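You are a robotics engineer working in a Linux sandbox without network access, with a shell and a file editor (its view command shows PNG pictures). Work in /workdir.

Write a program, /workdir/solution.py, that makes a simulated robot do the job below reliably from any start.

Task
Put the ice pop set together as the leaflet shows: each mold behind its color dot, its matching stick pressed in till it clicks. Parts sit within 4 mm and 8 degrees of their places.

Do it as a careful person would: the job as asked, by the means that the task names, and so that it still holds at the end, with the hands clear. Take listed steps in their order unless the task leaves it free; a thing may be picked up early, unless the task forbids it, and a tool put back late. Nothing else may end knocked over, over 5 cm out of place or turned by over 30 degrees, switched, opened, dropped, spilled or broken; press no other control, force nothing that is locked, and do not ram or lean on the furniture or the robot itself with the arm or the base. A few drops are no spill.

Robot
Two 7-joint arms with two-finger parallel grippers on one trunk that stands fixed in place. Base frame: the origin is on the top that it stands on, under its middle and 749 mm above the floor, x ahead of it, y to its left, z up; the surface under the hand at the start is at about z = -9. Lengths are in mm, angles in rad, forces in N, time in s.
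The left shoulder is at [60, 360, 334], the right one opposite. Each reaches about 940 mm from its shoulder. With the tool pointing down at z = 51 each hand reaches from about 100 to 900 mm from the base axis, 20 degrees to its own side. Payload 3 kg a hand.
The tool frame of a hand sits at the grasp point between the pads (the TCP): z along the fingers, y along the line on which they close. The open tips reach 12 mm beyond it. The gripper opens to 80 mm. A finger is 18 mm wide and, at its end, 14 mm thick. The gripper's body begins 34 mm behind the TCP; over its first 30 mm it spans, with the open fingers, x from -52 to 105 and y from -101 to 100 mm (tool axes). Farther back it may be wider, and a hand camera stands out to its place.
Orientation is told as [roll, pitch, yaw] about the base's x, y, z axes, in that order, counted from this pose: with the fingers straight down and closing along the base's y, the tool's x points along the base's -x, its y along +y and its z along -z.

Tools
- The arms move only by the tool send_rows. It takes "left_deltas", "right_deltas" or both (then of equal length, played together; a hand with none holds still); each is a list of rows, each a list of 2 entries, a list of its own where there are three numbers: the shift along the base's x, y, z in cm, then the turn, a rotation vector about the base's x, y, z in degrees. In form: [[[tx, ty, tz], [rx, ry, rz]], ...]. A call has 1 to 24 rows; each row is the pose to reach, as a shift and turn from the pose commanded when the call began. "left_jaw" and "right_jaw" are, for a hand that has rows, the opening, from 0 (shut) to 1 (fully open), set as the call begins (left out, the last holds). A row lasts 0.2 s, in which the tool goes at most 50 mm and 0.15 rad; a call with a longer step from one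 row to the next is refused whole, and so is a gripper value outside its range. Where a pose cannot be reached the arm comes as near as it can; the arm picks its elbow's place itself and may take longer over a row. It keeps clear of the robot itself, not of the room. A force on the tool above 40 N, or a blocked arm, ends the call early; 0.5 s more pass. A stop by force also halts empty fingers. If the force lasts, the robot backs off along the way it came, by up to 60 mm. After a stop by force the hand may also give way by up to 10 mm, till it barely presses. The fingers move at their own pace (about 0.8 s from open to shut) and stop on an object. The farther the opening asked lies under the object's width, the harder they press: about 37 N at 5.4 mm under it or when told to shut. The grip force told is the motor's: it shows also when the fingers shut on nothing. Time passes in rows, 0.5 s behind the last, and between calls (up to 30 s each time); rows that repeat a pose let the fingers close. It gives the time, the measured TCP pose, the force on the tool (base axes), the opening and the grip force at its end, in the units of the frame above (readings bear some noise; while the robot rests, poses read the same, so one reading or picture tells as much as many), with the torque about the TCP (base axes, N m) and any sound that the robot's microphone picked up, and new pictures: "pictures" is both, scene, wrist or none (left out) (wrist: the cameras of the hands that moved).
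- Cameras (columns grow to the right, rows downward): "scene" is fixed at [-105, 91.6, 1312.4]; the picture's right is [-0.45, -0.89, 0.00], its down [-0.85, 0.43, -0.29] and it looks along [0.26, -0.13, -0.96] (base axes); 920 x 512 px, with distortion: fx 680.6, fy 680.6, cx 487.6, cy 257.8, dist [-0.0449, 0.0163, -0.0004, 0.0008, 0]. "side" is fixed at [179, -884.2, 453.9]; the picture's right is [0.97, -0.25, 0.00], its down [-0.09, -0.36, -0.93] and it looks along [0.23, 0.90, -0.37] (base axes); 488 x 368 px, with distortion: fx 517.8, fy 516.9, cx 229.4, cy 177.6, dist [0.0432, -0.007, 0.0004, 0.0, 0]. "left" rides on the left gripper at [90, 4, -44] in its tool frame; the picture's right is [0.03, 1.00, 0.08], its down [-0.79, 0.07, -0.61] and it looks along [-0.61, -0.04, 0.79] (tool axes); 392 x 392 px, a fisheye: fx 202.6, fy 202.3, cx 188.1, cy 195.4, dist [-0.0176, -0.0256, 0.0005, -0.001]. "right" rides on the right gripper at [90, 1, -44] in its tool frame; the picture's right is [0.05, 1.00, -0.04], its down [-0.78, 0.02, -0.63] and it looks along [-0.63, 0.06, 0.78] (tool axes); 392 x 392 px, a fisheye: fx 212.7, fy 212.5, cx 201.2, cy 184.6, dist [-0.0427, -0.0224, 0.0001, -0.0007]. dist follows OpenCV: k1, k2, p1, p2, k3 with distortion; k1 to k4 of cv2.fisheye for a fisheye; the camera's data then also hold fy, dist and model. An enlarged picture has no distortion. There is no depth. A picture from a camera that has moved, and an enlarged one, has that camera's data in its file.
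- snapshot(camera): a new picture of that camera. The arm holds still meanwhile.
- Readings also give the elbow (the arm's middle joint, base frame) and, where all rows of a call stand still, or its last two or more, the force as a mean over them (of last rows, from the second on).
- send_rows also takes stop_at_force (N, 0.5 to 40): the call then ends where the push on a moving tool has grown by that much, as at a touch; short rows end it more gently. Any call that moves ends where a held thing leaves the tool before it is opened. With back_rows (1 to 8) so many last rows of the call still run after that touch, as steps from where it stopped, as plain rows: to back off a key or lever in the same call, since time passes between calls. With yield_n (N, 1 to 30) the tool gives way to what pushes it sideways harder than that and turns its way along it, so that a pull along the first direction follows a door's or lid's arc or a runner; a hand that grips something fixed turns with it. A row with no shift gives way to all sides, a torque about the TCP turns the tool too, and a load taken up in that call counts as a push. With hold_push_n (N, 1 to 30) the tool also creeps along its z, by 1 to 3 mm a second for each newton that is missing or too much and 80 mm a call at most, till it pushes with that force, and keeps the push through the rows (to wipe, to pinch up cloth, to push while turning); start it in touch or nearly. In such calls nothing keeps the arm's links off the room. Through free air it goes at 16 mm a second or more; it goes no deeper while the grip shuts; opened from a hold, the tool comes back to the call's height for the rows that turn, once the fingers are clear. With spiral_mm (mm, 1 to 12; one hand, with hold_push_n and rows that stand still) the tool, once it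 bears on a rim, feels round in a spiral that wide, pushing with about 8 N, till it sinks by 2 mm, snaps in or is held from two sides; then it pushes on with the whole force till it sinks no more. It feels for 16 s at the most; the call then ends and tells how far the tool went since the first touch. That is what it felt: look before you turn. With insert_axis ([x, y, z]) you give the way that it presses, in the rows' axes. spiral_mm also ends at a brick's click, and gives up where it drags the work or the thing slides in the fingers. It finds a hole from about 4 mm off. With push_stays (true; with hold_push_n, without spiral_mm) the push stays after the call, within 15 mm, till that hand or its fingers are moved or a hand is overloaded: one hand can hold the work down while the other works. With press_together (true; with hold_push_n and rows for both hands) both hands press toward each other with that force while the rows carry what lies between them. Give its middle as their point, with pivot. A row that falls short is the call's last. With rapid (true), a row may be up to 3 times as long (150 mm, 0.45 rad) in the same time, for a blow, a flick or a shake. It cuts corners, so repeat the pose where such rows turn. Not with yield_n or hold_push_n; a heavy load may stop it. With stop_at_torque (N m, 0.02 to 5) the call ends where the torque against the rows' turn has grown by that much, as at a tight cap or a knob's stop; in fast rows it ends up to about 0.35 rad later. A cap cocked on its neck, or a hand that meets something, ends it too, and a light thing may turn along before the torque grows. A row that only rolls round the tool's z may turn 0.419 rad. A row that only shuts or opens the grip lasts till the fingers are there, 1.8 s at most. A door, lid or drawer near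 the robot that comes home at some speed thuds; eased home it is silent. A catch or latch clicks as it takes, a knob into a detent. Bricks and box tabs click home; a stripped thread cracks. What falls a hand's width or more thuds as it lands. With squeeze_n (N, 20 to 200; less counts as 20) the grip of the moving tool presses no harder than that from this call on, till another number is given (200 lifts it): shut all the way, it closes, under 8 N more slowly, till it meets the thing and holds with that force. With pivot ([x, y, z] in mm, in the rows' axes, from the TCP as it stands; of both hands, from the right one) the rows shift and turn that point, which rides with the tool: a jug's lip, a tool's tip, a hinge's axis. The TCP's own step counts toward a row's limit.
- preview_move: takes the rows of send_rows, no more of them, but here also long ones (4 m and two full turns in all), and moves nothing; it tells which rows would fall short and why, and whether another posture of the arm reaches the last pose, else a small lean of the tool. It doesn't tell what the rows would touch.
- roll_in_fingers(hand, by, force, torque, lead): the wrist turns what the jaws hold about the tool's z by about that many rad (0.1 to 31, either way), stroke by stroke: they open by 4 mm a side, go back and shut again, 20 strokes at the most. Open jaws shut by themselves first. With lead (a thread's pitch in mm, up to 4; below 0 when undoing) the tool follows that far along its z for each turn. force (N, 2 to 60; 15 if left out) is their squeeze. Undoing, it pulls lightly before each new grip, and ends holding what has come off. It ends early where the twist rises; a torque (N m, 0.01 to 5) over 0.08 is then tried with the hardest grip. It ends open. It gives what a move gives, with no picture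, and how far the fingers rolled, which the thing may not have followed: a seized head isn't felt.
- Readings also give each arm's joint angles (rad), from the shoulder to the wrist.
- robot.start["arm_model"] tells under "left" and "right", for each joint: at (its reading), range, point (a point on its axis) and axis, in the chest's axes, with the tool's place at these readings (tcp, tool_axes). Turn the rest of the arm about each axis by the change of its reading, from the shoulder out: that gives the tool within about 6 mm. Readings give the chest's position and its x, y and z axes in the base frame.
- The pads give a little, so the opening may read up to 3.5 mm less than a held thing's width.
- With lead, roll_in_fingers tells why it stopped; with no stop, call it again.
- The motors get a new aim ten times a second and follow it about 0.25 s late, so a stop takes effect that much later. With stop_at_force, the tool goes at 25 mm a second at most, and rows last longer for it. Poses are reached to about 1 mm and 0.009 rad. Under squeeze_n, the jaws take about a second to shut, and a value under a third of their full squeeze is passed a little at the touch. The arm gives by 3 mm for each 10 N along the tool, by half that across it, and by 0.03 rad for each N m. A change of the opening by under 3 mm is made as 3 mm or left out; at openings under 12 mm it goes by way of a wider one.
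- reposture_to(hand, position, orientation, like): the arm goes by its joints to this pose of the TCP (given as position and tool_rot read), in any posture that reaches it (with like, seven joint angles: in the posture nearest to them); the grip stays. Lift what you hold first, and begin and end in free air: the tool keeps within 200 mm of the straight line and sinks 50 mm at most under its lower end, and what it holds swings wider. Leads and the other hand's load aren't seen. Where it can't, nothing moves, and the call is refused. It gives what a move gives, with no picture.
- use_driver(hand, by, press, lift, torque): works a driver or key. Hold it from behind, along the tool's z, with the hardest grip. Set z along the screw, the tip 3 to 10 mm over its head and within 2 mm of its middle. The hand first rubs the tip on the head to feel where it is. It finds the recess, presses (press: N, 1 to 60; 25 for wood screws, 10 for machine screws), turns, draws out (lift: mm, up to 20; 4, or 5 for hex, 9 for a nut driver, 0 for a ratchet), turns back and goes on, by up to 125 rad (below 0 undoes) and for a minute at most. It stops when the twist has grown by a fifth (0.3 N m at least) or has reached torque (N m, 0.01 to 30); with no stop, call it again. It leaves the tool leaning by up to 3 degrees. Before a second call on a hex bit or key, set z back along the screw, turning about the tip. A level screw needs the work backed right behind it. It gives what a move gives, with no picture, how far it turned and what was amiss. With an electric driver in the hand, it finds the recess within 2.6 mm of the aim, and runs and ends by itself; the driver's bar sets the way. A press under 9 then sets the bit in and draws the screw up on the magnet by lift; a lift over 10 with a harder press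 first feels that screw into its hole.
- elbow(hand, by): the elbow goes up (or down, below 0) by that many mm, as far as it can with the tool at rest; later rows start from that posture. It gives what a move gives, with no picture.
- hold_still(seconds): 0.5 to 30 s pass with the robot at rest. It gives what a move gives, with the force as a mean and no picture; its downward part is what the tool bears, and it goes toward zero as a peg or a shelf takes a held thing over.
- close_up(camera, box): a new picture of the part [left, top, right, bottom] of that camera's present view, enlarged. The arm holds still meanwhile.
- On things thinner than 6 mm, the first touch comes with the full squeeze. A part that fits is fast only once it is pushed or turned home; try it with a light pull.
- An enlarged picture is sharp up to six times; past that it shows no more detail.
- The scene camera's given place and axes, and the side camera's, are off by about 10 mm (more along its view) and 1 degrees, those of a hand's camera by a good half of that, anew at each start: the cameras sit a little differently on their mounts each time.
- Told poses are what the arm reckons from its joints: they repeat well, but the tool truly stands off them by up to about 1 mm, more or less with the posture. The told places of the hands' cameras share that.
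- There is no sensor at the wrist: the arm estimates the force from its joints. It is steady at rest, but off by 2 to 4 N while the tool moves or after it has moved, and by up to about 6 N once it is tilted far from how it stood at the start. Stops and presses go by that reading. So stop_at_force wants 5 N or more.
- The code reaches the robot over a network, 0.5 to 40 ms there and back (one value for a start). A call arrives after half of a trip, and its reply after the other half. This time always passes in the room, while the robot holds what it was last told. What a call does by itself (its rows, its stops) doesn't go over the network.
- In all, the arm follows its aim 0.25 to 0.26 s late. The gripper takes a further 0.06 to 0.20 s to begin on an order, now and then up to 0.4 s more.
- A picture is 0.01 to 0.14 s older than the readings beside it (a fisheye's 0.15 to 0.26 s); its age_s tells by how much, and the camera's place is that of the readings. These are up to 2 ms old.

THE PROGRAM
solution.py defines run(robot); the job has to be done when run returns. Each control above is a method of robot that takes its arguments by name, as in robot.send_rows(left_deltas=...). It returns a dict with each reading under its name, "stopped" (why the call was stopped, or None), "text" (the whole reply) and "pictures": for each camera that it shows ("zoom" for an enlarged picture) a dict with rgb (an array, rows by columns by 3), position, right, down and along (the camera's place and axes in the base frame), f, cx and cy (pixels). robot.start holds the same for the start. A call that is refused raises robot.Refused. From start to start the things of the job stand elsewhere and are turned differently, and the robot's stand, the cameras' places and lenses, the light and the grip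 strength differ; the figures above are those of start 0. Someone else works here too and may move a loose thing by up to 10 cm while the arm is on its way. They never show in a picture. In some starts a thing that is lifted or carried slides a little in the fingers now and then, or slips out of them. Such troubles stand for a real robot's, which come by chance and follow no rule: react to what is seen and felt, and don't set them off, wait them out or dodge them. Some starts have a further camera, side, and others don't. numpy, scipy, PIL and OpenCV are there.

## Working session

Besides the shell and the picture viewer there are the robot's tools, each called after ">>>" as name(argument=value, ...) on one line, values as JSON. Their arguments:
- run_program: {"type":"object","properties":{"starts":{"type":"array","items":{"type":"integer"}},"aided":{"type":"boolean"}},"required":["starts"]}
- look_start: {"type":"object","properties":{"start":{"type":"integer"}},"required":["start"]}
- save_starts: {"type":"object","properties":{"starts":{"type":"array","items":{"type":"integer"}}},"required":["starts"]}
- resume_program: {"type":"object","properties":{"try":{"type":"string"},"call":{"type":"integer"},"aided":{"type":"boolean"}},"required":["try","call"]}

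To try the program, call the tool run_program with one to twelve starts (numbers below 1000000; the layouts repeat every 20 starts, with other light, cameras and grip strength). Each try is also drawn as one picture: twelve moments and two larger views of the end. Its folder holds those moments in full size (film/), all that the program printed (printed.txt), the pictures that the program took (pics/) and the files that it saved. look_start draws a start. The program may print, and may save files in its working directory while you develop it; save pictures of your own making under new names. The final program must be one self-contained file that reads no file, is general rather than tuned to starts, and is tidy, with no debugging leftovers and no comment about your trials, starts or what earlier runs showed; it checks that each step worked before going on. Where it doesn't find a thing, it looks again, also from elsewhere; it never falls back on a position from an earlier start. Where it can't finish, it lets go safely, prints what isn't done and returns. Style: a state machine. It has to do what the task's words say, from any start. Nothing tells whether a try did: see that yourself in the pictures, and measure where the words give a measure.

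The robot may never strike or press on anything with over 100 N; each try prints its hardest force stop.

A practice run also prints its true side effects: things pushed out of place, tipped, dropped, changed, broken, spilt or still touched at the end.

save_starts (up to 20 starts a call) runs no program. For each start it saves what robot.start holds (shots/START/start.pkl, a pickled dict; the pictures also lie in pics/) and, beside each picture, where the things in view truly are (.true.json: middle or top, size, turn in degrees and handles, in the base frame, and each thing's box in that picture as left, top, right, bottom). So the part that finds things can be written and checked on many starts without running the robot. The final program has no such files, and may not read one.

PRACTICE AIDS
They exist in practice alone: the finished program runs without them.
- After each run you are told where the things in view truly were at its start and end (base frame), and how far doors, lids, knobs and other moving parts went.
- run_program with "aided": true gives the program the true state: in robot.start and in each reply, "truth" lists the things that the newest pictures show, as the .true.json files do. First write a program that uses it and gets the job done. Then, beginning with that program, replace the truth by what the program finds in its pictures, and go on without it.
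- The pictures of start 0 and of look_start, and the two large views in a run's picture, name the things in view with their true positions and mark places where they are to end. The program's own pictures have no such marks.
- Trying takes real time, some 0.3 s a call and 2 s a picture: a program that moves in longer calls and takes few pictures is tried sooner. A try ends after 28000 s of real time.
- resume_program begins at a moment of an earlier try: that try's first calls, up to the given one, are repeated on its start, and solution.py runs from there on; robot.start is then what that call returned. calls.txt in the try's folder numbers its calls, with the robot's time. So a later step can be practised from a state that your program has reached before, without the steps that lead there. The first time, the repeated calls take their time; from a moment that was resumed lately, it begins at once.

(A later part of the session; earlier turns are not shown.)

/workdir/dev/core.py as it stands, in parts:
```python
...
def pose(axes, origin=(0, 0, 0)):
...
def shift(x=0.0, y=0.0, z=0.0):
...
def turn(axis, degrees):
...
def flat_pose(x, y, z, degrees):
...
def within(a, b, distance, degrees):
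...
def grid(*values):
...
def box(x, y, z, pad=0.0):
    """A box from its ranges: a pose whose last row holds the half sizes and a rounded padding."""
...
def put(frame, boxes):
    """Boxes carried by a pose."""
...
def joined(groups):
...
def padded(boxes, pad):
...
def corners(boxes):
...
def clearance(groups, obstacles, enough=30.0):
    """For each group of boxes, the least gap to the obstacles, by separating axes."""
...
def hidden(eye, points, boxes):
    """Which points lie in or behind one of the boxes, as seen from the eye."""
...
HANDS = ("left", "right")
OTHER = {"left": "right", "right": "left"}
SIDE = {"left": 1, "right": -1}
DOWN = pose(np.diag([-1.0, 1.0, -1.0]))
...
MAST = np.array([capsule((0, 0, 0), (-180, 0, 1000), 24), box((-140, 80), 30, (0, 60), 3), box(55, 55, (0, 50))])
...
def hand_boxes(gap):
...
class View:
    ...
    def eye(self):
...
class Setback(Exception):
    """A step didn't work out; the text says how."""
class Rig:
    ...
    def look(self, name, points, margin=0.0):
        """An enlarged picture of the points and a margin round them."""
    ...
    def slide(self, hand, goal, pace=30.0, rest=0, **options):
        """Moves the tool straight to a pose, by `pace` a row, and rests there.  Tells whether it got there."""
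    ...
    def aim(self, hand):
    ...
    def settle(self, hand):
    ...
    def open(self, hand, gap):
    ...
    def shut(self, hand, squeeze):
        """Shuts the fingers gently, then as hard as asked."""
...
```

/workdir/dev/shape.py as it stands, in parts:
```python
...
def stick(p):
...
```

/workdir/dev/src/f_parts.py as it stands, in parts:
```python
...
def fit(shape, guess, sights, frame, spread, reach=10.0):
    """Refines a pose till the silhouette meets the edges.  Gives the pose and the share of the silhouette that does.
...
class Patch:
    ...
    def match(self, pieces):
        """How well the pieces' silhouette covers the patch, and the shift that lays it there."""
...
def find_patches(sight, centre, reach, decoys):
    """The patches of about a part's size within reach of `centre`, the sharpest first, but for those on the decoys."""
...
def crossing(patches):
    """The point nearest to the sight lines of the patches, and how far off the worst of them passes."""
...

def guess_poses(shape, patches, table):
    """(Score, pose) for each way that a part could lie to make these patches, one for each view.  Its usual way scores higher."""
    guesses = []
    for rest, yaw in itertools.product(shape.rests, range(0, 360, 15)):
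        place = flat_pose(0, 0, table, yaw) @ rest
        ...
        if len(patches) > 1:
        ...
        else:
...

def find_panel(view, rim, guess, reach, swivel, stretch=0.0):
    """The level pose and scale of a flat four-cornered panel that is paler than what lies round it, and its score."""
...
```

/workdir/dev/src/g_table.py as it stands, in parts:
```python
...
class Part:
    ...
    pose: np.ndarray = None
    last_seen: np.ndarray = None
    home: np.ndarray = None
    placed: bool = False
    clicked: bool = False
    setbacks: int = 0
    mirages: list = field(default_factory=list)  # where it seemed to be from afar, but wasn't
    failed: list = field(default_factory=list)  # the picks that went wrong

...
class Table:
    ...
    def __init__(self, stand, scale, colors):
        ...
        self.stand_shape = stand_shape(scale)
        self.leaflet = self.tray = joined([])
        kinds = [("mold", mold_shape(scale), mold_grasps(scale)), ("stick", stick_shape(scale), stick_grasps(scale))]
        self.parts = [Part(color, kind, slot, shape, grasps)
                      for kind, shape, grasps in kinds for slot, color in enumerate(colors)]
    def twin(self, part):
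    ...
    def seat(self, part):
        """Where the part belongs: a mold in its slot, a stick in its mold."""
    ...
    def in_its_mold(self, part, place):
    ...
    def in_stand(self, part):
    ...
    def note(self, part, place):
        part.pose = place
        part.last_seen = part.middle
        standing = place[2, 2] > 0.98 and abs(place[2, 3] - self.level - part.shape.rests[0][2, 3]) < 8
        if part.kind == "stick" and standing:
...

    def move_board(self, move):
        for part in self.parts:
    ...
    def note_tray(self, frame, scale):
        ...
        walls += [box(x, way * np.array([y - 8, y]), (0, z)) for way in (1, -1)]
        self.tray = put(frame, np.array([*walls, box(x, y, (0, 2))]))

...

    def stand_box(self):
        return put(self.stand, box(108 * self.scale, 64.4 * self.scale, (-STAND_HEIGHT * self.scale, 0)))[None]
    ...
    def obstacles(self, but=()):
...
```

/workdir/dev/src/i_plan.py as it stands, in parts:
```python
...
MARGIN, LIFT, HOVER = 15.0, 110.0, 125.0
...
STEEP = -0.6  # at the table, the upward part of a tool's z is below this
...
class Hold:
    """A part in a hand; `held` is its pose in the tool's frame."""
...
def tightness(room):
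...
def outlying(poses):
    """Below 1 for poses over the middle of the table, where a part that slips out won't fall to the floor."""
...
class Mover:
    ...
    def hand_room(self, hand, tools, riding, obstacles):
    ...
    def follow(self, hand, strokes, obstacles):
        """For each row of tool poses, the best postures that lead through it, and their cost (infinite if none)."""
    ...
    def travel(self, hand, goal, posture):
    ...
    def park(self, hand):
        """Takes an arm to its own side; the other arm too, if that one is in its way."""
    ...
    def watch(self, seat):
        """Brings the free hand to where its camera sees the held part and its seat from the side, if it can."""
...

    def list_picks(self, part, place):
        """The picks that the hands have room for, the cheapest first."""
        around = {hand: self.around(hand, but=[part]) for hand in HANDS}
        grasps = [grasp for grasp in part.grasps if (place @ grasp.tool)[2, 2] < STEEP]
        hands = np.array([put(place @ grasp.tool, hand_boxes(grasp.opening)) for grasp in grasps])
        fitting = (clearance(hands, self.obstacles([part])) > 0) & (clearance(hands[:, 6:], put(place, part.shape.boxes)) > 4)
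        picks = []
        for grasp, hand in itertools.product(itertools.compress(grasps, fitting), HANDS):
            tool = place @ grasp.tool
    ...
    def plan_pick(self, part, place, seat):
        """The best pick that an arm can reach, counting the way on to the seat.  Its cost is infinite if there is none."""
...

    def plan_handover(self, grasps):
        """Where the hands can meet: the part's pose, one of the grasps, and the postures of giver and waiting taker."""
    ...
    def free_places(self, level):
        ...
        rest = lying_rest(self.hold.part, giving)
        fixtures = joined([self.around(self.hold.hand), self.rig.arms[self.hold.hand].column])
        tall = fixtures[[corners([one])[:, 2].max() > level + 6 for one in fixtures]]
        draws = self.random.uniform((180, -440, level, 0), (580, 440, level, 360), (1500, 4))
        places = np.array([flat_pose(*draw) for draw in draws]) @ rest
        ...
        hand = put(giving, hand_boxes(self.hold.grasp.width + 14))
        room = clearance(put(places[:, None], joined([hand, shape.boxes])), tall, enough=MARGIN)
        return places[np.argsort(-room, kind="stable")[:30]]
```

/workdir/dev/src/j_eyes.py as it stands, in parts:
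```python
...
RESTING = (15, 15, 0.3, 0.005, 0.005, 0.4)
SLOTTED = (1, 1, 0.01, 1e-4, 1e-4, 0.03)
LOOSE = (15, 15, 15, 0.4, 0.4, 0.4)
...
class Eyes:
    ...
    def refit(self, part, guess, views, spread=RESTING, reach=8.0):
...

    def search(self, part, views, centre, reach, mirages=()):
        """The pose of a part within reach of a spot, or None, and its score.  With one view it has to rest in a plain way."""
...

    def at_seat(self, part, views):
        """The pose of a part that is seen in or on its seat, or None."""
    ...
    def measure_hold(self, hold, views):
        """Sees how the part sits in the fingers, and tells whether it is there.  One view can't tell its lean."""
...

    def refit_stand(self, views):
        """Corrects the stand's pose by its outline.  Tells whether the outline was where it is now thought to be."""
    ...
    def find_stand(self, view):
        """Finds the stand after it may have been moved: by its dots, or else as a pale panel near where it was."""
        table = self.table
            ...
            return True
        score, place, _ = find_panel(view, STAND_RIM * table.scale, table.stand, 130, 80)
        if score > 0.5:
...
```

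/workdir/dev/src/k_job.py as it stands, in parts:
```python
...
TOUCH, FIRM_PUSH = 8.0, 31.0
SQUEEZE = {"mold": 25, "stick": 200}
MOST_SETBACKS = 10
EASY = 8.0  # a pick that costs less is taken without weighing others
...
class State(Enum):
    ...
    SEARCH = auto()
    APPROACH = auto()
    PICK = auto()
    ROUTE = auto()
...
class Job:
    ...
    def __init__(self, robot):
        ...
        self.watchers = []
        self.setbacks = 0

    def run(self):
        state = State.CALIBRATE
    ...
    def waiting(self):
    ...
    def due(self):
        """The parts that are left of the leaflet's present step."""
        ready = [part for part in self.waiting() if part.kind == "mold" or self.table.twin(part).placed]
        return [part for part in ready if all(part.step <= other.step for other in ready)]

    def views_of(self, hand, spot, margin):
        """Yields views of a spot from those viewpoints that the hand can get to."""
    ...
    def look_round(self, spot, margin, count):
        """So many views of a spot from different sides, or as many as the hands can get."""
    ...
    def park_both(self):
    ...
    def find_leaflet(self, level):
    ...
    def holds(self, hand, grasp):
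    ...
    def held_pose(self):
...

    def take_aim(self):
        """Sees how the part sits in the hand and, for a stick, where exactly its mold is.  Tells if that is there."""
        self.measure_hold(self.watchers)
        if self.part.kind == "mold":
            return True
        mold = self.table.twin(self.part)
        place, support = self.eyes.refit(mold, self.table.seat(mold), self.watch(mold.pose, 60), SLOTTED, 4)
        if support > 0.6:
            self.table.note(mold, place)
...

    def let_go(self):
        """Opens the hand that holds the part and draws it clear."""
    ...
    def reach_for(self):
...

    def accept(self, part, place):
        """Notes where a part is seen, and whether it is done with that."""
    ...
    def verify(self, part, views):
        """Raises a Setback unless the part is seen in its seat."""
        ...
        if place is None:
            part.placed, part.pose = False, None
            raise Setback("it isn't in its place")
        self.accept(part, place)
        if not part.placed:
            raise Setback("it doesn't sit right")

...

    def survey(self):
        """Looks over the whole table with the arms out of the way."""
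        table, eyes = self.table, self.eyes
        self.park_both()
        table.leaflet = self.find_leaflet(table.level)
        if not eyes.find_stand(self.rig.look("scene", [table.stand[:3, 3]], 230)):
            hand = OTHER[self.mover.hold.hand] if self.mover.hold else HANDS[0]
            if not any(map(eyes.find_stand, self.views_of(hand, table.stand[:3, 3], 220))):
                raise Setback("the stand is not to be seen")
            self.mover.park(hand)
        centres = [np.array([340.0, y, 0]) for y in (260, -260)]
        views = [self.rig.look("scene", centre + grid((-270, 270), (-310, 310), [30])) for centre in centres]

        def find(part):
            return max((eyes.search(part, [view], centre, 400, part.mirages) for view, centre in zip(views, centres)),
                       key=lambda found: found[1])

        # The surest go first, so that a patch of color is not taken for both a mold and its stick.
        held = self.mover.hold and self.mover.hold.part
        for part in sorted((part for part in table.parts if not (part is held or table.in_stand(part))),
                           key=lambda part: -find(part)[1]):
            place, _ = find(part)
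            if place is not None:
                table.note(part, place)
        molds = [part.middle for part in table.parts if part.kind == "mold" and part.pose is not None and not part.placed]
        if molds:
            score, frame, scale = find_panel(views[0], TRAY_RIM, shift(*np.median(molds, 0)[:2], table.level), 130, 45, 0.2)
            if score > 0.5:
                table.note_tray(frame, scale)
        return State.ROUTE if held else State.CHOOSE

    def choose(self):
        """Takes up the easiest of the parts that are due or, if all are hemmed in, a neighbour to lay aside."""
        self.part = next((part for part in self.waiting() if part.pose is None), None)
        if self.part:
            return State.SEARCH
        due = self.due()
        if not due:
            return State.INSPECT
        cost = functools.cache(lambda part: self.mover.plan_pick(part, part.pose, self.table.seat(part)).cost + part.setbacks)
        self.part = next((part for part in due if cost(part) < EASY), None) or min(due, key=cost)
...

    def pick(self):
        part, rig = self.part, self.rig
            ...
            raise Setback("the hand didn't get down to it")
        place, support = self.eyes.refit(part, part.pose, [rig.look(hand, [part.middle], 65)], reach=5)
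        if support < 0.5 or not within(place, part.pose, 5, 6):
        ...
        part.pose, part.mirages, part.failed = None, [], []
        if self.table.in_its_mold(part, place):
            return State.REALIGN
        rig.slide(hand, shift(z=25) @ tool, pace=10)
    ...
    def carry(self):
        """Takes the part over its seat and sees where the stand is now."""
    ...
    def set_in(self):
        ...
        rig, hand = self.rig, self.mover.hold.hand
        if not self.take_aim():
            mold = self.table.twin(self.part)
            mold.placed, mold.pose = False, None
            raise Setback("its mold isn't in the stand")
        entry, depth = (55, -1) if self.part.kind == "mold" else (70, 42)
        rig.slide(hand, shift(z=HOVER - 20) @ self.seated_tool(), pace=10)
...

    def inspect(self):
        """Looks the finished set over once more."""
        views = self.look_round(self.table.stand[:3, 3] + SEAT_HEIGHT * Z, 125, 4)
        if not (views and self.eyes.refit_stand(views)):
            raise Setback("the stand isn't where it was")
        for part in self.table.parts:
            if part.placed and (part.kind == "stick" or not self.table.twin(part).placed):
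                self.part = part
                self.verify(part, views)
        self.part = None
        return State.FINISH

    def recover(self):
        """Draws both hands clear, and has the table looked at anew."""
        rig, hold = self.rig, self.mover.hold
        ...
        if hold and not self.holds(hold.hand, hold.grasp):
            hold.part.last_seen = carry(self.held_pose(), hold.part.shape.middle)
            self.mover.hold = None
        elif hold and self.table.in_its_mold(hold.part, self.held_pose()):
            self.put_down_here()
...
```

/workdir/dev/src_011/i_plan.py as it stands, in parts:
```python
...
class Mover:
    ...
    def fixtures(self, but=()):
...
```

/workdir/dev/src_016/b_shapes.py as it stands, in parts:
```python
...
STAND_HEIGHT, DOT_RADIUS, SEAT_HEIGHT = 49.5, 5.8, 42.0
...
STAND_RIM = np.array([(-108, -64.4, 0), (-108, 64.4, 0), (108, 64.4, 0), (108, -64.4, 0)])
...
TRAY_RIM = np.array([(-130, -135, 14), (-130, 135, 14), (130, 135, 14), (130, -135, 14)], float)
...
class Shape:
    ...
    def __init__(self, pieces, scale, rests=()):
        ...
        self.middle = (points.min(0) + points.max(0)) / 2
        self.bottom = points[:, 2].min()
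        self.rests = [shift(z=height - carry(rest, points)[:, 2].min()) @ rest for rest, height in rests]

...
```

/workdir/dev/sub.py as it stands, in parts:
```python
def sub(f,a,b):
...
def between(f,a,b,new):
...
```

```bash
cd /workdir/dev && python3 - <<'E'
from sub import *
# ---- table
sub('g_table.py','''    last_seen: np.ndarray = None
''','')
sub('g_table.py','''    mirages: list = field(default_factory=list)  # where it seemed to be from afar, but wasn't
''','''    hints: list = field(default_factory=list)  # where to look for it while it is lost
''')
sub('g_table.py','''        part.pose = place
        part.last_seen = part.middle
''','''        part.pose, part.hints = place, []
''')
sub('g_table.py','''    def move_board(self''','''    def lose(self, part, place=None):
        """Forgets a part's pose.  It will be looked for at the given place first, then where it was."""
        part.hints = [carry(hint, part.shape.middle) for hint in (place, part.pose) if hint is not None] + part.hints
        part.pose, part.placed = None, False

    def move_board(self''')
sub('g_table.py','''        self.leaflet = self.tray = joined([])
''','''        self.leaflet = self.tray = joined([])
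        self.tray_frame = None
''')
sub('g_table.py','''        self.tray = put(frame, np.array([*walls, box(x, y, (0, 2))]))''','''        self.tray_frame, self.tray = frame, put(frame, np.array([*walls, box(x, y, (0, 2))]))''')
sub('g_table.py','''    def stand_box(self):''','''    def in_the_way(self, part):
        """The stray parts that lie over this part's seat."""
        way = put(self.seat(part), box(24 * self.scale, 13 * self.scale, (-SEAT_HEIGHT * self.scale, 100)))[None]
        return [other for other in self.parts if other is not part and other.pose is not None and not other.placed
                and clearance(put(other.pose, other.shape.boxes)[None], way)[0] < 1]

    def stand_box(self):''')
# ---- parts
between('f_parts.py','''def guess_poses(''','''def find_panel(''','''def guess_poses(shape, patches, places):
    """(Overlap, pose) for each of the poses, shifted to where it makes these patches, one for each view."""
    guesses = []
    for place in places:
        middle = carry(place, shape.middle)
        if len(patches) > 1:
            spot = crossing(patches)[0]
        else:
            ray = patches[0].middle - patches[0].eye
            spot = patches[0].eye + ray * (middle - patches[0].eye)[2] / ray[2]
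        place = shift(*(spot - middle)) @ place
        scores, offsets = zip(*(patch.match([carry(place, piece) for piece in shape.pieces]) for patch in patches))
        guesses.append((np.mean(scores), shift(*np.mean(offsets, axis=0)) @ place))
    return guesses


''')
between('j_eyes.py','''    def search(self''','''    def at_seat''','''    def patches(self, sight, centre, reach):
        decoys = joined([self.table.leaflet, MAST, sight.alike])
        return find_patches(sight, np.r_[centre[:2], self.table.level + 15], reach, decoys)

    def spot(self, part, view, centre, reach):
        """From one view, the pose of a part that rests in a plain way near a spot, or None, and its score."""
        sight, shape = self.sight(view, part), part.shape
        guesses = []
        for patch, rest in itertools.product(self.patches(sight, centre, reach)[:16], shape.rests):
            places = [flat_pose(0, 0, self.table.level, yaw) @ rest for yaw in range(0, 360, 15)]
            odds = 1.0 if rest is shape.rests[0] else 0.88
            guesses += [(odds * overlap, guess) for overlap, guess in guess_poses(shape, [patch], places)]
        best = None, 0.62
        for overlap, guess in sorted(guesses, key=lambda guess: -guess[0])[:8]:
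            place, support = fit(shape, guess, [sight], shift(*carry(guess, shape.middle)), RESTING, 6)
            best = max(best, (place, (2 * overlap + support) / 3), key=lambda found: found[1])
        return best

    def locate(self, part, views, centre):
        """From several views, the pose of a part that lies anyhow near a spot, or None, and how well it fits."""
        sights, shape = [self.sight(view, part) for view in views], part.shape
        patches = [self.patches(sight, centre, 260)[:4] for sight in sights]
        pairs = [pair for two in itertools.combinations(patches, 2) for pair in itertools.product(*two) if crossing(pair)[1] < 12]
        places = [turn(Z, yaw) @ rest for rest in shape.rests for yaw in range(0, 360, 15)]
        guesses = [guess for pair in pairs for guess in guess_poses(shape, pair, places)]
        best = None, 0.0
        for _, guess in sorted(guesses, key=lambda guess: -guess[0])[:24]:
            best = max(best, fit(shape, guess, sights, shift(*carry(guess, shape.middle)), LOOSE, 10), key=lambda found: found[1])
        return best

''')
# ---- job
between('k_job.py','''    def survey(self):''','''    def pick(self):''','''    def survey(self):
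        """Looks over the whole table with the arms out of the way.  What has moved is to be looked at closely."""
        table, eyes = self.table, self.eyes
        self.park_both()
        table.leaflet = self.find_leaflet(table.level)
        if not eyes.find_stand(self.rig.look("scene", [table.stand[:3, 3]], 230)):
            hand = OTHER[self.mover.hold.hand] if self.mover.hold else HANDS[0]
            if not any(map(eyes.find_stand, self.views_of(hand, table.stand[:3, 3], 220))):
                raise Setback("the stand is not to be seen")
            self.mover.park(hand)
        centres = [np.array([340.0, y, 0]) for y in (260, -260)]
        views = [self.rig.look("scene", centre + grid((-270, 270), (-310, 310), [30])) for centre in centres]

        def unmoved(part):
            place, support = eyes.refit(part, part.pose, views)
            return support > 0.4 and within(place, part.pose, 8, 15)

        def spot(part):
            return max((eyes.spot(part, view, centre, 400) for view, centre in zip(views, centres)), key=lambda found: found[1])

        held = self.mover.hold and self.mover.hold.part
        missed = [part for part in table.parts
                  if part is not held and (part.pose is None or not (table.in_stand(part) or unmoved(part)))]
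        # The surest go first, so that a patch of color is not taken for both a mold and its stick.
        for part in sorted(missed, key=lambda part: -spot(part)[1]):
            place, _ = spot(part)
            if place is not None:
                (table.note if part.pose is None and not part.hints else table.lose)(part, place)
        eyes.find_tray(views[0])
        return State.ROUTE if held else State.CHOOSE

    def choose(self):
        """Takes up the easiest of the parts that are due or, if all are hemmed in, makes room."""
        table = self.table
        self.part = next((part for part in self.waiting() if part.pose is None), None)
        if self.part:
            return State.SEARCH
        if self.shaken or not self.due():
            return State.INSPECT
        strays = [stray for part in self.due() for stray in table.in_the_way(part) if stray in self.waiting()]
        wanted = strays + [part for part in self.due() if not (strays and table.in_the_way(part))]
        cost = functools.cache(lambda part: self.mover.plan_pick(part, part.pose, table.seat(part)).cost + part.setbacks)
        easy = (part for part in wanted if cost(part) < (np.inf if part in strays else EASY))
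        self.part = next(easy, None) or min(strays or wanted, key=cost)
        return State.APPROACH if np.isfinite(cost(self.part)) else State.MAKE_ROOM

    def make_room(self):
        """Draws a part that no hand can grasp into the open with the fingertips, or else takes a neighbour away."""
        rig, mover, table, part = self.rig, self.mover, self.table, self.part
        drag = mover.plan_drag(part, table.level)
        if drag is None:
            part.setbacks += 1
            self.part = self.neighbour_to_remove(part)
            self.part.placed, self.part.yields_to = False, part
            return State.APPROACH
        hand, start, end, posture = drag
        mover.park(OTHER[hand])
        rig.shut(hand, SQUEEZE["mold"])
        mover.travel(hand, shift(z=LIFT) @ start, posture)
        rig.slide(hand, shift(z=20) @ start, pace=20)
        rig.slide(hand, shift(z=-6) @ start, pace=2, stop_at_force=6)
        rig.slide(hand, shift(z=-1.5) @ rig.tool(hand))
        rig.slide(hand, end @ inv(start) @ rig.aim(hand), pace=8)
        rig.slide(hand, shift(z=LIFT) @ rig.aim(hand), pace=20)
        table.lose(part, end @ inv(start) @ part.pose)
        part.setbacks += 1
        return State.CHOOSE

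    def search(self):
        """Looks for the lost parts with the hands' cameras, from several sides at each spot, the likeliest spots first."""
        table = self.table
        kin = [other.middle for other in self.waiting() if other.kind == self.part.kind and other.pose is not None]
        spots = self.part.hints[:3] or [np.median(kin or [table.stand[:3, 3]], axis=0)]
        spots += sorted(grid((200, 400, 600), (-400, -200, 0, 200, 400), [0]), key=lambda spot: norm(spot - spots[0]))
        for spot in spots:
            for _ in range(2):
                spot = np.r_[spot[:2], table.level + 50]
                place, support = self.eyes.locate(self.part, self.look_round(spot, 170, 5), spot)
                if support < 0.4:
                    break
                middle = carry(place, self.part.shape.middle)
                if support > 0.6 and norm((middle - spot)[:2]) < 70:
                    self.accept(self.part, place)
                    return State.CHOOSE
                spot = middle
        self.part.setbacks += MOST_SETBACKS // 2
        raise Setback("it is nowhere to be seen")

    def approach(self):
        """Brings a hand over the part and takes a close look at it and its neighbours."""
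        part, table = self.part, self.table
        hand, _ = self.reach_for()
        self.attempt = None
        self.rig.settle(hand)
        view = self.rig.look(hand, [part.middle], 110)
        for other in table.parts:
            if other is not part and other.pose is not None and not other.placed and norm(other.middle - part.middle) < 130:
                place, support = self.eyes.refit(other, other.pose, [view])
                if support > 0.65:
                    table.note(other, place)
        self.look_again(view, 12)
        return State.PICK

''')
between('k_job.py','''        place, support = self.eyes.refit(part, part.pose, [rig.look(hand, [part.middle], 65)], reach=5)''','''        if self.table.in_its_mold(part, place):
            return State.REALIGN''','''        self.look_again(rig.look(hand, [part.middle], 65), 5)
        place, tool = part.pose, part.pose @ grasp.tool
        self.table.lose(part)
        rig.slide(hand, tool @ shift(z=-38))
        rig.slide(hand, tool, pace=8, stop_at_force=TOUCH)
        if not within(tool, rig.tool(hand), 3.5, 4):
            raise Setback("the fingers didn't get round it")
        rig.shut(hand, SQUEEZE[part.kind])
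        if not self.holds(hand, grasp):
            rig.open(hand, grasp.opening)
            raise Setback("the fingers didn't get hold of it")
        self.mover.hold, part.failed = Hold(hand, part, grasp, inv(grasp.tool)), []
''')
sub('k_job.py','''    def accept(self, part, place):''','''    def look_again(self, view, reach):
        """Corrects the part's pose by a new view; raises a Setback if it isn't within reach of where it was."""
        place, support = self.eyes.refit(self.part, self.part.pose, [view], reach=min(reach, 8))
        if support < 0.5 or not within(place, self.part.pose, reach, 1.3 * reach):
            self.table.lose(self.part)
            raise Setback("it isn't where it was")
        self.table.note(self.part, place)

    def neighbour_to_remove(self, part):
        """The loose part near this one whose removal gives a hand the most room at it."""
        table = self.table
        near = [other for other in table.parts if other is not part and other.pose is not None
                and norm(other.middle - part.middle) < 160 and other.setbacks < MOST_SETBACKS
                and not table.in_stand(other if other.kind == "stick" else table.twin(other))]
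        near.sort(key=lambda other: (not self.mover.fitting_grasps(part, part.pose, [other]), norm(other.middle - part.middle)))
        for other in near:
            if np.isfinite(self.mover.plan_pick(other, other.pose, table.seat(other)).cost):
                return other
        part.setbacks += MOST_SETBACKS // 2
        raise Setback("no hand can get at it")

    def accept(self, part, place):''')
sub('k_job.py','''            part.placed, part.pose = False, None
            raise Setback("it isn't in its place")''','''            self.table.lose(part)
            raise Setback(f"the {part} isn't in its place")''')
sub('k_job.py','''raise Setback("it doesn't sit right")''','''raise Setback(f"the {part} doesn't sit right")''')
sub('k_job.py','''    APPROACH = auto()
''','''    MAKE_ROOM = auto()
    APPROACH = auto()
''')
sub('k_job.py','''        self.setbacks = 0
''','''        self.setbacks = 0
        self.shaken = False  # something has fallen since the stand was last looked over
''')
sub('k_job.py','''            hold.part.last_seen = carry(self.held_pose(), hold.part.shape.middle)
            self.mover.hold = None
''','''            self.table.lose(hold.part, self.held_pose())
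            self.mover.hold, self.shaken = None, True
''')
sub('g_table.py','''    setbacks: int = 0
''','''    setbacks: int = 0
    yields_to: "Part" = None  # the part for whose sake it is to be laid aside
''')
sub('k_job.py','''        ready = [part for part in self.waiting() if part.kind == "mold" or self.table.twin(part).placed]
''','''        ready = [part for part in self.waiting() if part.kind == "mold" or self.table.twin(part).placed]
        ready = [part for part in ready if part.yields_to not in ready] or ready
''')
between('k_job.py','''    def inspect(self):''','''    def recover(self):''','''    def inspect(self):
        """Looks over all that has been put together."""
        self.shaken = False
        views = self.look_round(self.table.stand[:3, 3] + SEAT_HEIGHT * Z, 125, 4)
        if not (views and self.eyes.refit_stand(views)):
            raise Setback("the stand isn't where it was")
        for part in self.table.parts:
            if part.placed and (part.kind == "stick" or not self.table.twin(part).placed):
                self.part = part
                self.verify(part, views)
        self.part = None
        return State.CHOOSE if self.due() else State.FINISH

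''')
between('k_job.py','''    def take_aim(self):''','''    def let_go(self):''','''    def see_mold(self, views):
        """Sees where exactly the held stick's mold is, and tells whether it stands upright in its slot."""
        mold = self.table.twin(self.part)
        place, support = self.eyes.refit(mold, self.table.seat(mold), views, SLOTTED, 4)
        if support > 0.6:
            self.table.note(mold, place)
        return support > 0.6

''')
sub('k_job.py','''        if not self.take_aim():
            mold = self.table.twin(self.part)
            mold.placed, mold.pose = False, None
            raise Setback("its mold isn't in the stand")
''','''        self.measure_hold(self.watchers)
        if self.part.kind == "stick":
            views = self.watch(self.table.seat(self.part), 60)
            if not self.see_mold(views):
                self.verify(self.table.twin(self.part), views)
''')
sub('k_job.py','''        self.take_aim()
''','''        self.measure_hold(self.watchers)
        self.see_mold(self.watch(self.table.seat(self.part), 60))
''')
sub('j_eyes.py','''    def refit_stand(self''','''    def find_tray(self, view):
        """Finds the tray near where it was or, the first time, round the molds."""
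        table = self.table
        molds = [part.middle for part in table.parts if part.kind == "mold" and part.pose is not None]
        if molds:
            guess = shift(*np.median(molds, 0)[:2], table.level) if table.tray_frame is None else table.tray_frame
            score, frame, scale = find_panel(view, TRAY_RIM, guess, 130, 45, 0.2)
            if score > 0.5:
                table.note_tray(frame, scale)

    def refit_stand(self''')
sub('j_eyes.py','''        score, place, _ = find_panel(view, STAND_RIM''','''        if self.refit_stand([view]):
            return True
        score, place, _ = find_panel(view, STAND_RIM''')
sub('j_eyes.py','''by its dots, or else as a pale panel near where it was."""''','''by its dots, its outline, or as a pale panel near where it was."""''')
# ---- plan
sub('i_plan.py','''    def list_picks(self, part, place):
        """The picks that the hands have room for, the cheapest first."""
        around = {hand: self.around(hand, but=[part]) for hand in HANDS}
        grasps = [grasp for grasp in part.grasps if (place @ grasp.tool)[2, 2] < STEEP]
        hands = np.array([put(place @ grasp.tool, hand_boxes(grasp.opening)) for grasp in grasps])
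        fitting = (clearance(hands, self.obstacles([part])) > 0) & (clearance(hands[:, 6:], put(place, part.shape.boxes)) > 4)
        picks = []
        for grasp, hand in itertools.product(itertools.compress(grasps, fitting), HANDS):''','''    def fitting_grasps(self, part, place, but=()):
        grasps = [grasp for grasp in part.grasps if (place @ grasp.tool)[2, 2] < STEEP]
        hands = np.array([put(place @ grasp.tool, hand_boxes(grasp.opening)) for grasp in grasps])
        fitting = (clearance(hands, self.obstacles([part, *but])) > 0.5) & (clearance(hands[:, 6:], put(place, part.shape.boxes)) > 4)
        return list(itertools.compress(grasps, fitting))

    def list_picks(self, part, place):
        """The picks that the hands have room for, the cheapest first."""
        around = {hand: self.around(hand, but=[part]) for hand in HANDS}
        picks = []
        for grasp, hand in itertools.product(self.fitting_grasps(part, place), HANDS):''')
sub('i_plan.py','''    def plan_handover(self''','''    def standing(self, level, but=()):
        """The boxes of all that rises over the table."""
        boxes = joined([self.obstacles(but), self.rig.fixtures, *(arm.column for arm in self.rig.arms.values())])
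        return boxes[[corners([one])[:, 2].max() > level + 6 for one in boxes]]

    def plan_drag(self, part, level):
        """How shut fingers can draw a part over the table into the open: hand, first and last tool pose, posture; or None."""
        boxes, standing = put(part.pose, part.shape.boxes), self.standing(level, [part])
        if corners(boxes)[:, 2].min() > level + 20:
            return None
        moves = np.array([turn(Z, bearing) @ shift(length) @ turn(Z, -bearing)
                          for bearing, length in grid(range(0, 360, 10), (30, 60, 100, 150))])
        ways = np.eye(4) + np.linspace(0, 1, 9)[:, None, None] * (moves - np.eye(4))[:, None]
        room = clearance(put(ways[:, :, None], boxes), standing)
        ways = ways[(room.min(1) > min(room[0, 0] - 0.5, 3)) & (outlying(moves @ part.pose) < max(outlying(part.pose), 1))]
        openness = [np.log1p(len(self.fitting_grasps(part, way[-1] @ part.pose))) - norm(way[-1, :3, 3]) / 150 for way in ways]
        plumb = carry(part.pose, part.shape.core) + np.arange(60, -1, -1)[:, None] * Z
        top = shift(*plumb[hidden(plumb[0], plumb, padded(boxes, -1)).argmax()])
        leans = grid(range(0, 360, 15), (0, 20, -20, 40, -40), (0, 20, -20))
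        starts = np.array([top @ turn(Z, yaw) @ DOWN @ turn(Y, pitch) @ turn(X, roll) for yaw, pitch, roll in leans])
        starts = np.array([start @ shift(*-np.clip(100 * -start[2, :3], (-9, -14, 11), (9, 14, 11))) for start in starts])
        for way, hand in itertools.product(ways[np.argsort(openness)[::-1]][:40], sorted(HANDS, key=lambda h: -SIDE[h] * top[1, 3])):
            strokes = joined([[shift(z=LIFT)], way[::2], [shift(z=LIFT) @ way[-1]]]) @ starts[:, None]
            around = self.around(hand, but=[part])
            costs = tightness(self.hand_room(hand, strokes, hand_boxes(0), around).min(1) - 1) + abs(leans[:, 1:]).sum(1) / 20
            best = np.argsort(costs)[:12]
            if np.isfinite(costs.min()):
                postures, efforts = self.follow(hand, strokes[best], around)
                k = np.argmin(costs[best] + efforts)
                if np.isfinite(costs[best[k]] + efforts[k]):
                    return hand, *strokes[best[k], [1, -2]], postures[k, 0]
        return None

    def plan_handover(self''')
sub('i_plan.py','''        fixtures = joined([self.around(self.hold.hand), self.rig.arms[self.hold.hand].column])
        tall = fixtures[[corners([one])[:, 2].max() > level + 6 for one in fixtures]]
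''','')
sub('i_plan.py','''joined([hand, shape.boxes])), tall, enough=MARGIN)''','''joined([hand, shape.boxes])), self.standing(level), enough=MARGIN)''')
sub('b_shapes.py','''        self.bottom = points[:, 2].min()
''','''        self.core = max(self.boxes, key=lambda one: np.sort(one[3, :3])[1:].prod())[:3, 3]  # the middle of the broadest piece
''')
E
grep -n "\.bottom\|last_seen\|mirages\|eyes.search\|take_aim" src/*.py; sed -n '/^def sight_stand/,/^def /p' src/e_stand.py | head -5
```

```text
def sight_stand(view, centre, reach, hues=None):
    """Finds the stand's pattern of dots.  With their hues known, four of the six will do."""
    places, seen_hues, whites = find_dots(view, centre, reach)
    best, best_score = None, -np.inf
    for pair in itertools.permutations(range(len(places)), 2):
```

```bash
cd /workdir; ls; ls dev dev/src; wc -l dev/src/*; cat dev/build.sh; cat dev/w_log.py; cat dev/w_drop.py
```

```text
__pycache__
dev
pics
runs
shots
solution.py
start0
dev:
at.py
ba0.py
ba1.py
ba2.py
build.sh
clicks.py
core.py
core_old.py
data.py
fake.py
lib0.py
lib1.py
mont.py
ov0.jpg
ov1.jpg
overview.py
p_coll.py
p_flip.py
p_ref.py
pr.sh
shape.py
showlog.py
slides.py
src
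src_011
src_016
sub.py
t1.py
t10.py
t11.py
t12.py
t13.py
t14.py
t15.py
t2.py
t3.py
t4.py
t5.py
t6.py
t7.py
t8.py
t9.py
t_survey.py
v.jpg
v1.jpg
vw.py
w_drop.py
w_log.py

dev/src:
a_geometry.py
b_shapes.py
c_arm.py
d_view.py
e_stand.py
f_parts.py
g_table.py
h_rig.py
i_plan.py
j_eyes.py
k_job.py
   151 dev/src/a_geometry.py
    56 dev/src/b_shapes.py
   115 dev/src/c_arm.py
    68 dev/src/d_view.py
   112 dev/src/e_stand.py
   203 dev/src/f_parts.py
   168 dev/src/g_table.py
   114 dev/src/h_rig.py
   360 dev/src/i_plan.py
   112 dev/src/j_eyes.py
   558 dev/src/k_job.py
  2017 total
#!/bin/bash
# usage: build.sh [extra dev files appended]
cd /workdir; cat dev/src/[a-z]_*.py > dev/core.py; cat dev/core.py "$@" > solution.py; python3 -m py_compile solution.py


# ======================= DEV WRAPPER =======================
import builtins, pickle, time, os
np.set_printoptions(precision=1,suppress=True,linewidth=170)
_LOG=open('log.txt','w'); _G={'n':0,'truth':{},'job':None}
os.makedirs('v',exist_ok=True)
def log(*a):
    _LOG.write('%6.1f '%(_G['job'].rig.reading['t'] if _G['job'] else 0)+' '.join(map(str,a))+'\n'); _LOG.flush()
def print(*a):
    log('PRINT',*a); _G['p']=_G.get('p',0)+1
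    if a[0].startswith(('Not done','All molds')): builtins.print(_G['p']-1,'setbacks;',*a)
    elif _G['p']>=CAP: _G['job'].setbacks=99
CAP=10
def _wrap(cls,name,after=None,before=None):
    f=getattr(cls,name)
    def g(self,*a,**k):
        if before: before(self,*a,**k)
        r=f(self,*a,**k)
        if after:
            try: after(self,r,*a,**k)
            except Exception as e: log('HOOKERR',name,repr(e))
        return r
    setattr(cls,name,g)
for _s in State:
    if _s is not State.DONE: _wrap(Job,_s.name.lower(),before=lambda self,n=_s.name:log('==',n,self.part,'call',_G['calls']))
class _Robot:
    def __init__(s,r): s.r=r; s.start=r.start; s.Refused=r.Refused; _G['calls']=0
    def __getattr__(s,n):
        def f(**k):
            _G['calls']+=1
            try: o=getattr(s.r,n)(**k)
            except s.r.Refused as e: log('REFUSED',n,e); raise
            _G['last']=n
            if n in('close_up','snapshot'): _G['truth']={t['name']:t for t in o.get('truth') or []}
            return o
        return f
def _note(self,r,hand,aim,o):
    extra=[l for l in o['text'].split('\n') if not l.startswith(('t:','left_','right_','chest','left joints','right joints','stops so far','head pan'))]
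    if not r or extra or _G['last']!='reposture_to' and (norm(self.force(hand))>6 or o[hand+'_grasp_force']>5):
        log('   ',_G['last'][:4],hand,self.told_tool(hand)[:3,3],'off',(self.told_tool(hand)-aim)[:3,3],'gap',self.gap(hand),'F',self.force(hand),'' if r else 'NOT REACHED',o['stopped'] or '',extra or '')
_wrap(Rig,'note',_note)
def _swing(self,r,hand,goal,q):
    if abs(self.posture(hand)-q).max()>0.3: log('    posture off',hand,q,self.posture(hand))
_wrap(Rig,'swing',_swing)
def _look(self,v,name,*a,**k):
    _G['n']+=1; v.n=_G['n']; v.truth=_G['truth']; j=_G['job']; tb=j.table; h=j.mover.hold
    pickle.dump(dict(name=name,png=cv2.imencode('.png',(v.rgb*self.whites[name]).round().astype('u1'))[1],f=v.focal,cx=v.middle[0],cy=v.middle[1],camera=v.camera,white=self.whites[name],blinds=v.blinds,truth=v.truth,
        tools={x:self.tool(x) for x in HANDS},hold=h and (h.hand,str(h.part),h.held),part=str(j.part),
        table=tb and dict(stand=tb.stand,scale=tb.scale,leaflet=tb.leaflet,tray=tb.tray,hues=j.eyes.hues,parts=[(p.color,p.pose,p.home,p.placed) for p in tb.parts])),open('v/%03d.pkl'%v.n,'wb'))
_wrap(Rig,'look',_look)
def _err(part,place,view):
    t=view.truth.get(f'{part.color} ice pop {part.kind}')
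    return '' if not t or place is None else 'ERR %s tilt %.0f/%d'%(carry(place,part.shape.middle)-t['centre'],np.degrees(np.arccos(np.clip(place[2,2],-1,1))),t['tilt'])
_fit=fit
def fit(shape,guess,sights,*a,**k):
    r=_fit(shape,guess,sights,*a,**k); _G.setdefault('sup',[]).append(round(float(r[1]),2)); _G['views']=[s.view for s in sights]; return r
def _sup(): return _G.pop('sup',[])
_wrap(Eyes,'refit',lambda s,r,part,guess,views,*a,**k:log('  refit',part,[v.n for v in views],_sup(),np.array(apart(guess,r[0])),_err(part,r[0],views[0])))
_wrap(Eyes,'search',lambda s,r,part,views,*a,**k:log('  search',part,[v.n for v in views],max(_sup(),default=0),round(r[1],2),carry(r[0],part.shape.middle),_err(part,r[0],views[0])) if r[0] is not None else log("  search",part,[v.n for v in views],max(_sup(),default=0),None))
def _mh(s,r,hold,views):
    d=hold.held@hold.grasp.tool; log('  hold',hold.hand,[v.n for v in _G['views']],_sup(),d[:3,3],np.degrees(spin(d)),_err(hold.part,s.rig.tool(hold.hand)@hold.held,_G['views'][0]))
_wrap(Eyes,'measure_hold',_mh)
def _st(s,r,view):
    view=view[0] if isinstance(view,list) else view
    t=view.truth.get('ice pop stand'); S=s.table.stand
    log('  stand',view.n,r,_sup(),S[:3,3],round(np.degrees(spin(S)[2]),1),t and ('TRUE',t['centre'][:2],t['yaw']) or '')
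_wrap(Eyes,'refit_stand',_st); _wrap(Eyes,'find_stand',_st)
_wrap(Mover,'plan_pick',lambda s,r,part,place,seat:log('  plan',part,'cost %.1f'%r.cost,r.hand,r.grasp and ('z %.0f w %.0f open %.0f tilt %.0f lift %d'%(r.grasp.tool[2,3],r.grasp.width,r.grasp.opening,np.degrees(np.arccos(min(1,-(place@r.grasp.tool)[2,2]))),r.lift)),r.posture))
_wrap(Mover,'watch',lambda s,r,seat:log('  watch',r,(s.rig.camera(OTHER[s.hold.hand])-seat)[:3,3]@s.rig.tool(s.hold.hand)[:3,:3]))
_cal=calibrate
def calibrate(*a):
    r=_cal(*a); log('  calibrated',[n[0]+str(len(s.slots)) for n,_,s in a[0]],r[0][:3,3],round(r[1],3),'rms %.3f'%r[4]); return r
def run(robot):
    t=time.process_time(); _G['job']=Job(_Robot(robot)); _G['job'].run(); log('cpu',round(time.process_time()-t),'pictures',_G['n'],'calls',_G['calls'])

CAP=26; _P=0.11; _MAXD=4
def _drop(rig,hand):
    j=_G['job']; _G['drops']=_G.get('drops',0)+1; log('DROP',j.part,rig.tool(hand)[:3,3])
    z=[[[0,0,0],[0,0,0]]]
    rig.robot.send_rows(**{hand+'_deltas':z*2,hand+'_jaw':min(1,(rig.gap(hand)+24)/80)})
    rig.reading.update(rig.robot.send_rows(**{hand+'_deltas':z*2,hand+'_jaw':0.0}))
    raise Setback('it left the fingers (injected)')
def _rng():
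    if 'rng' not in _G: _G['rng']=np.random.default_rng(int(abs(_G['job'].rig.lenses['scene']['position'][0])*1000))
    return _G['rng']
_adv=Mover.advance
def _advance(self,hand,tool,posture,halvings=3):
    if self.carries(hand) and _G.get('drops',0)<_MAXD and _rng().random()<_P*(1.8 if self.hold.part.kind=='stick' else 0.8):
        q=self.rig.posture(hand); q=q+_rng().uniform(0.1,1)*(posture-q)
        _adv(self,hand,self.rig.arms[hand].tools(q[None])[0],q,0); _drop(self.rig,hand)
    _adv(self,hand,tool,posture,halvings)
Mover.advance=_advance
```

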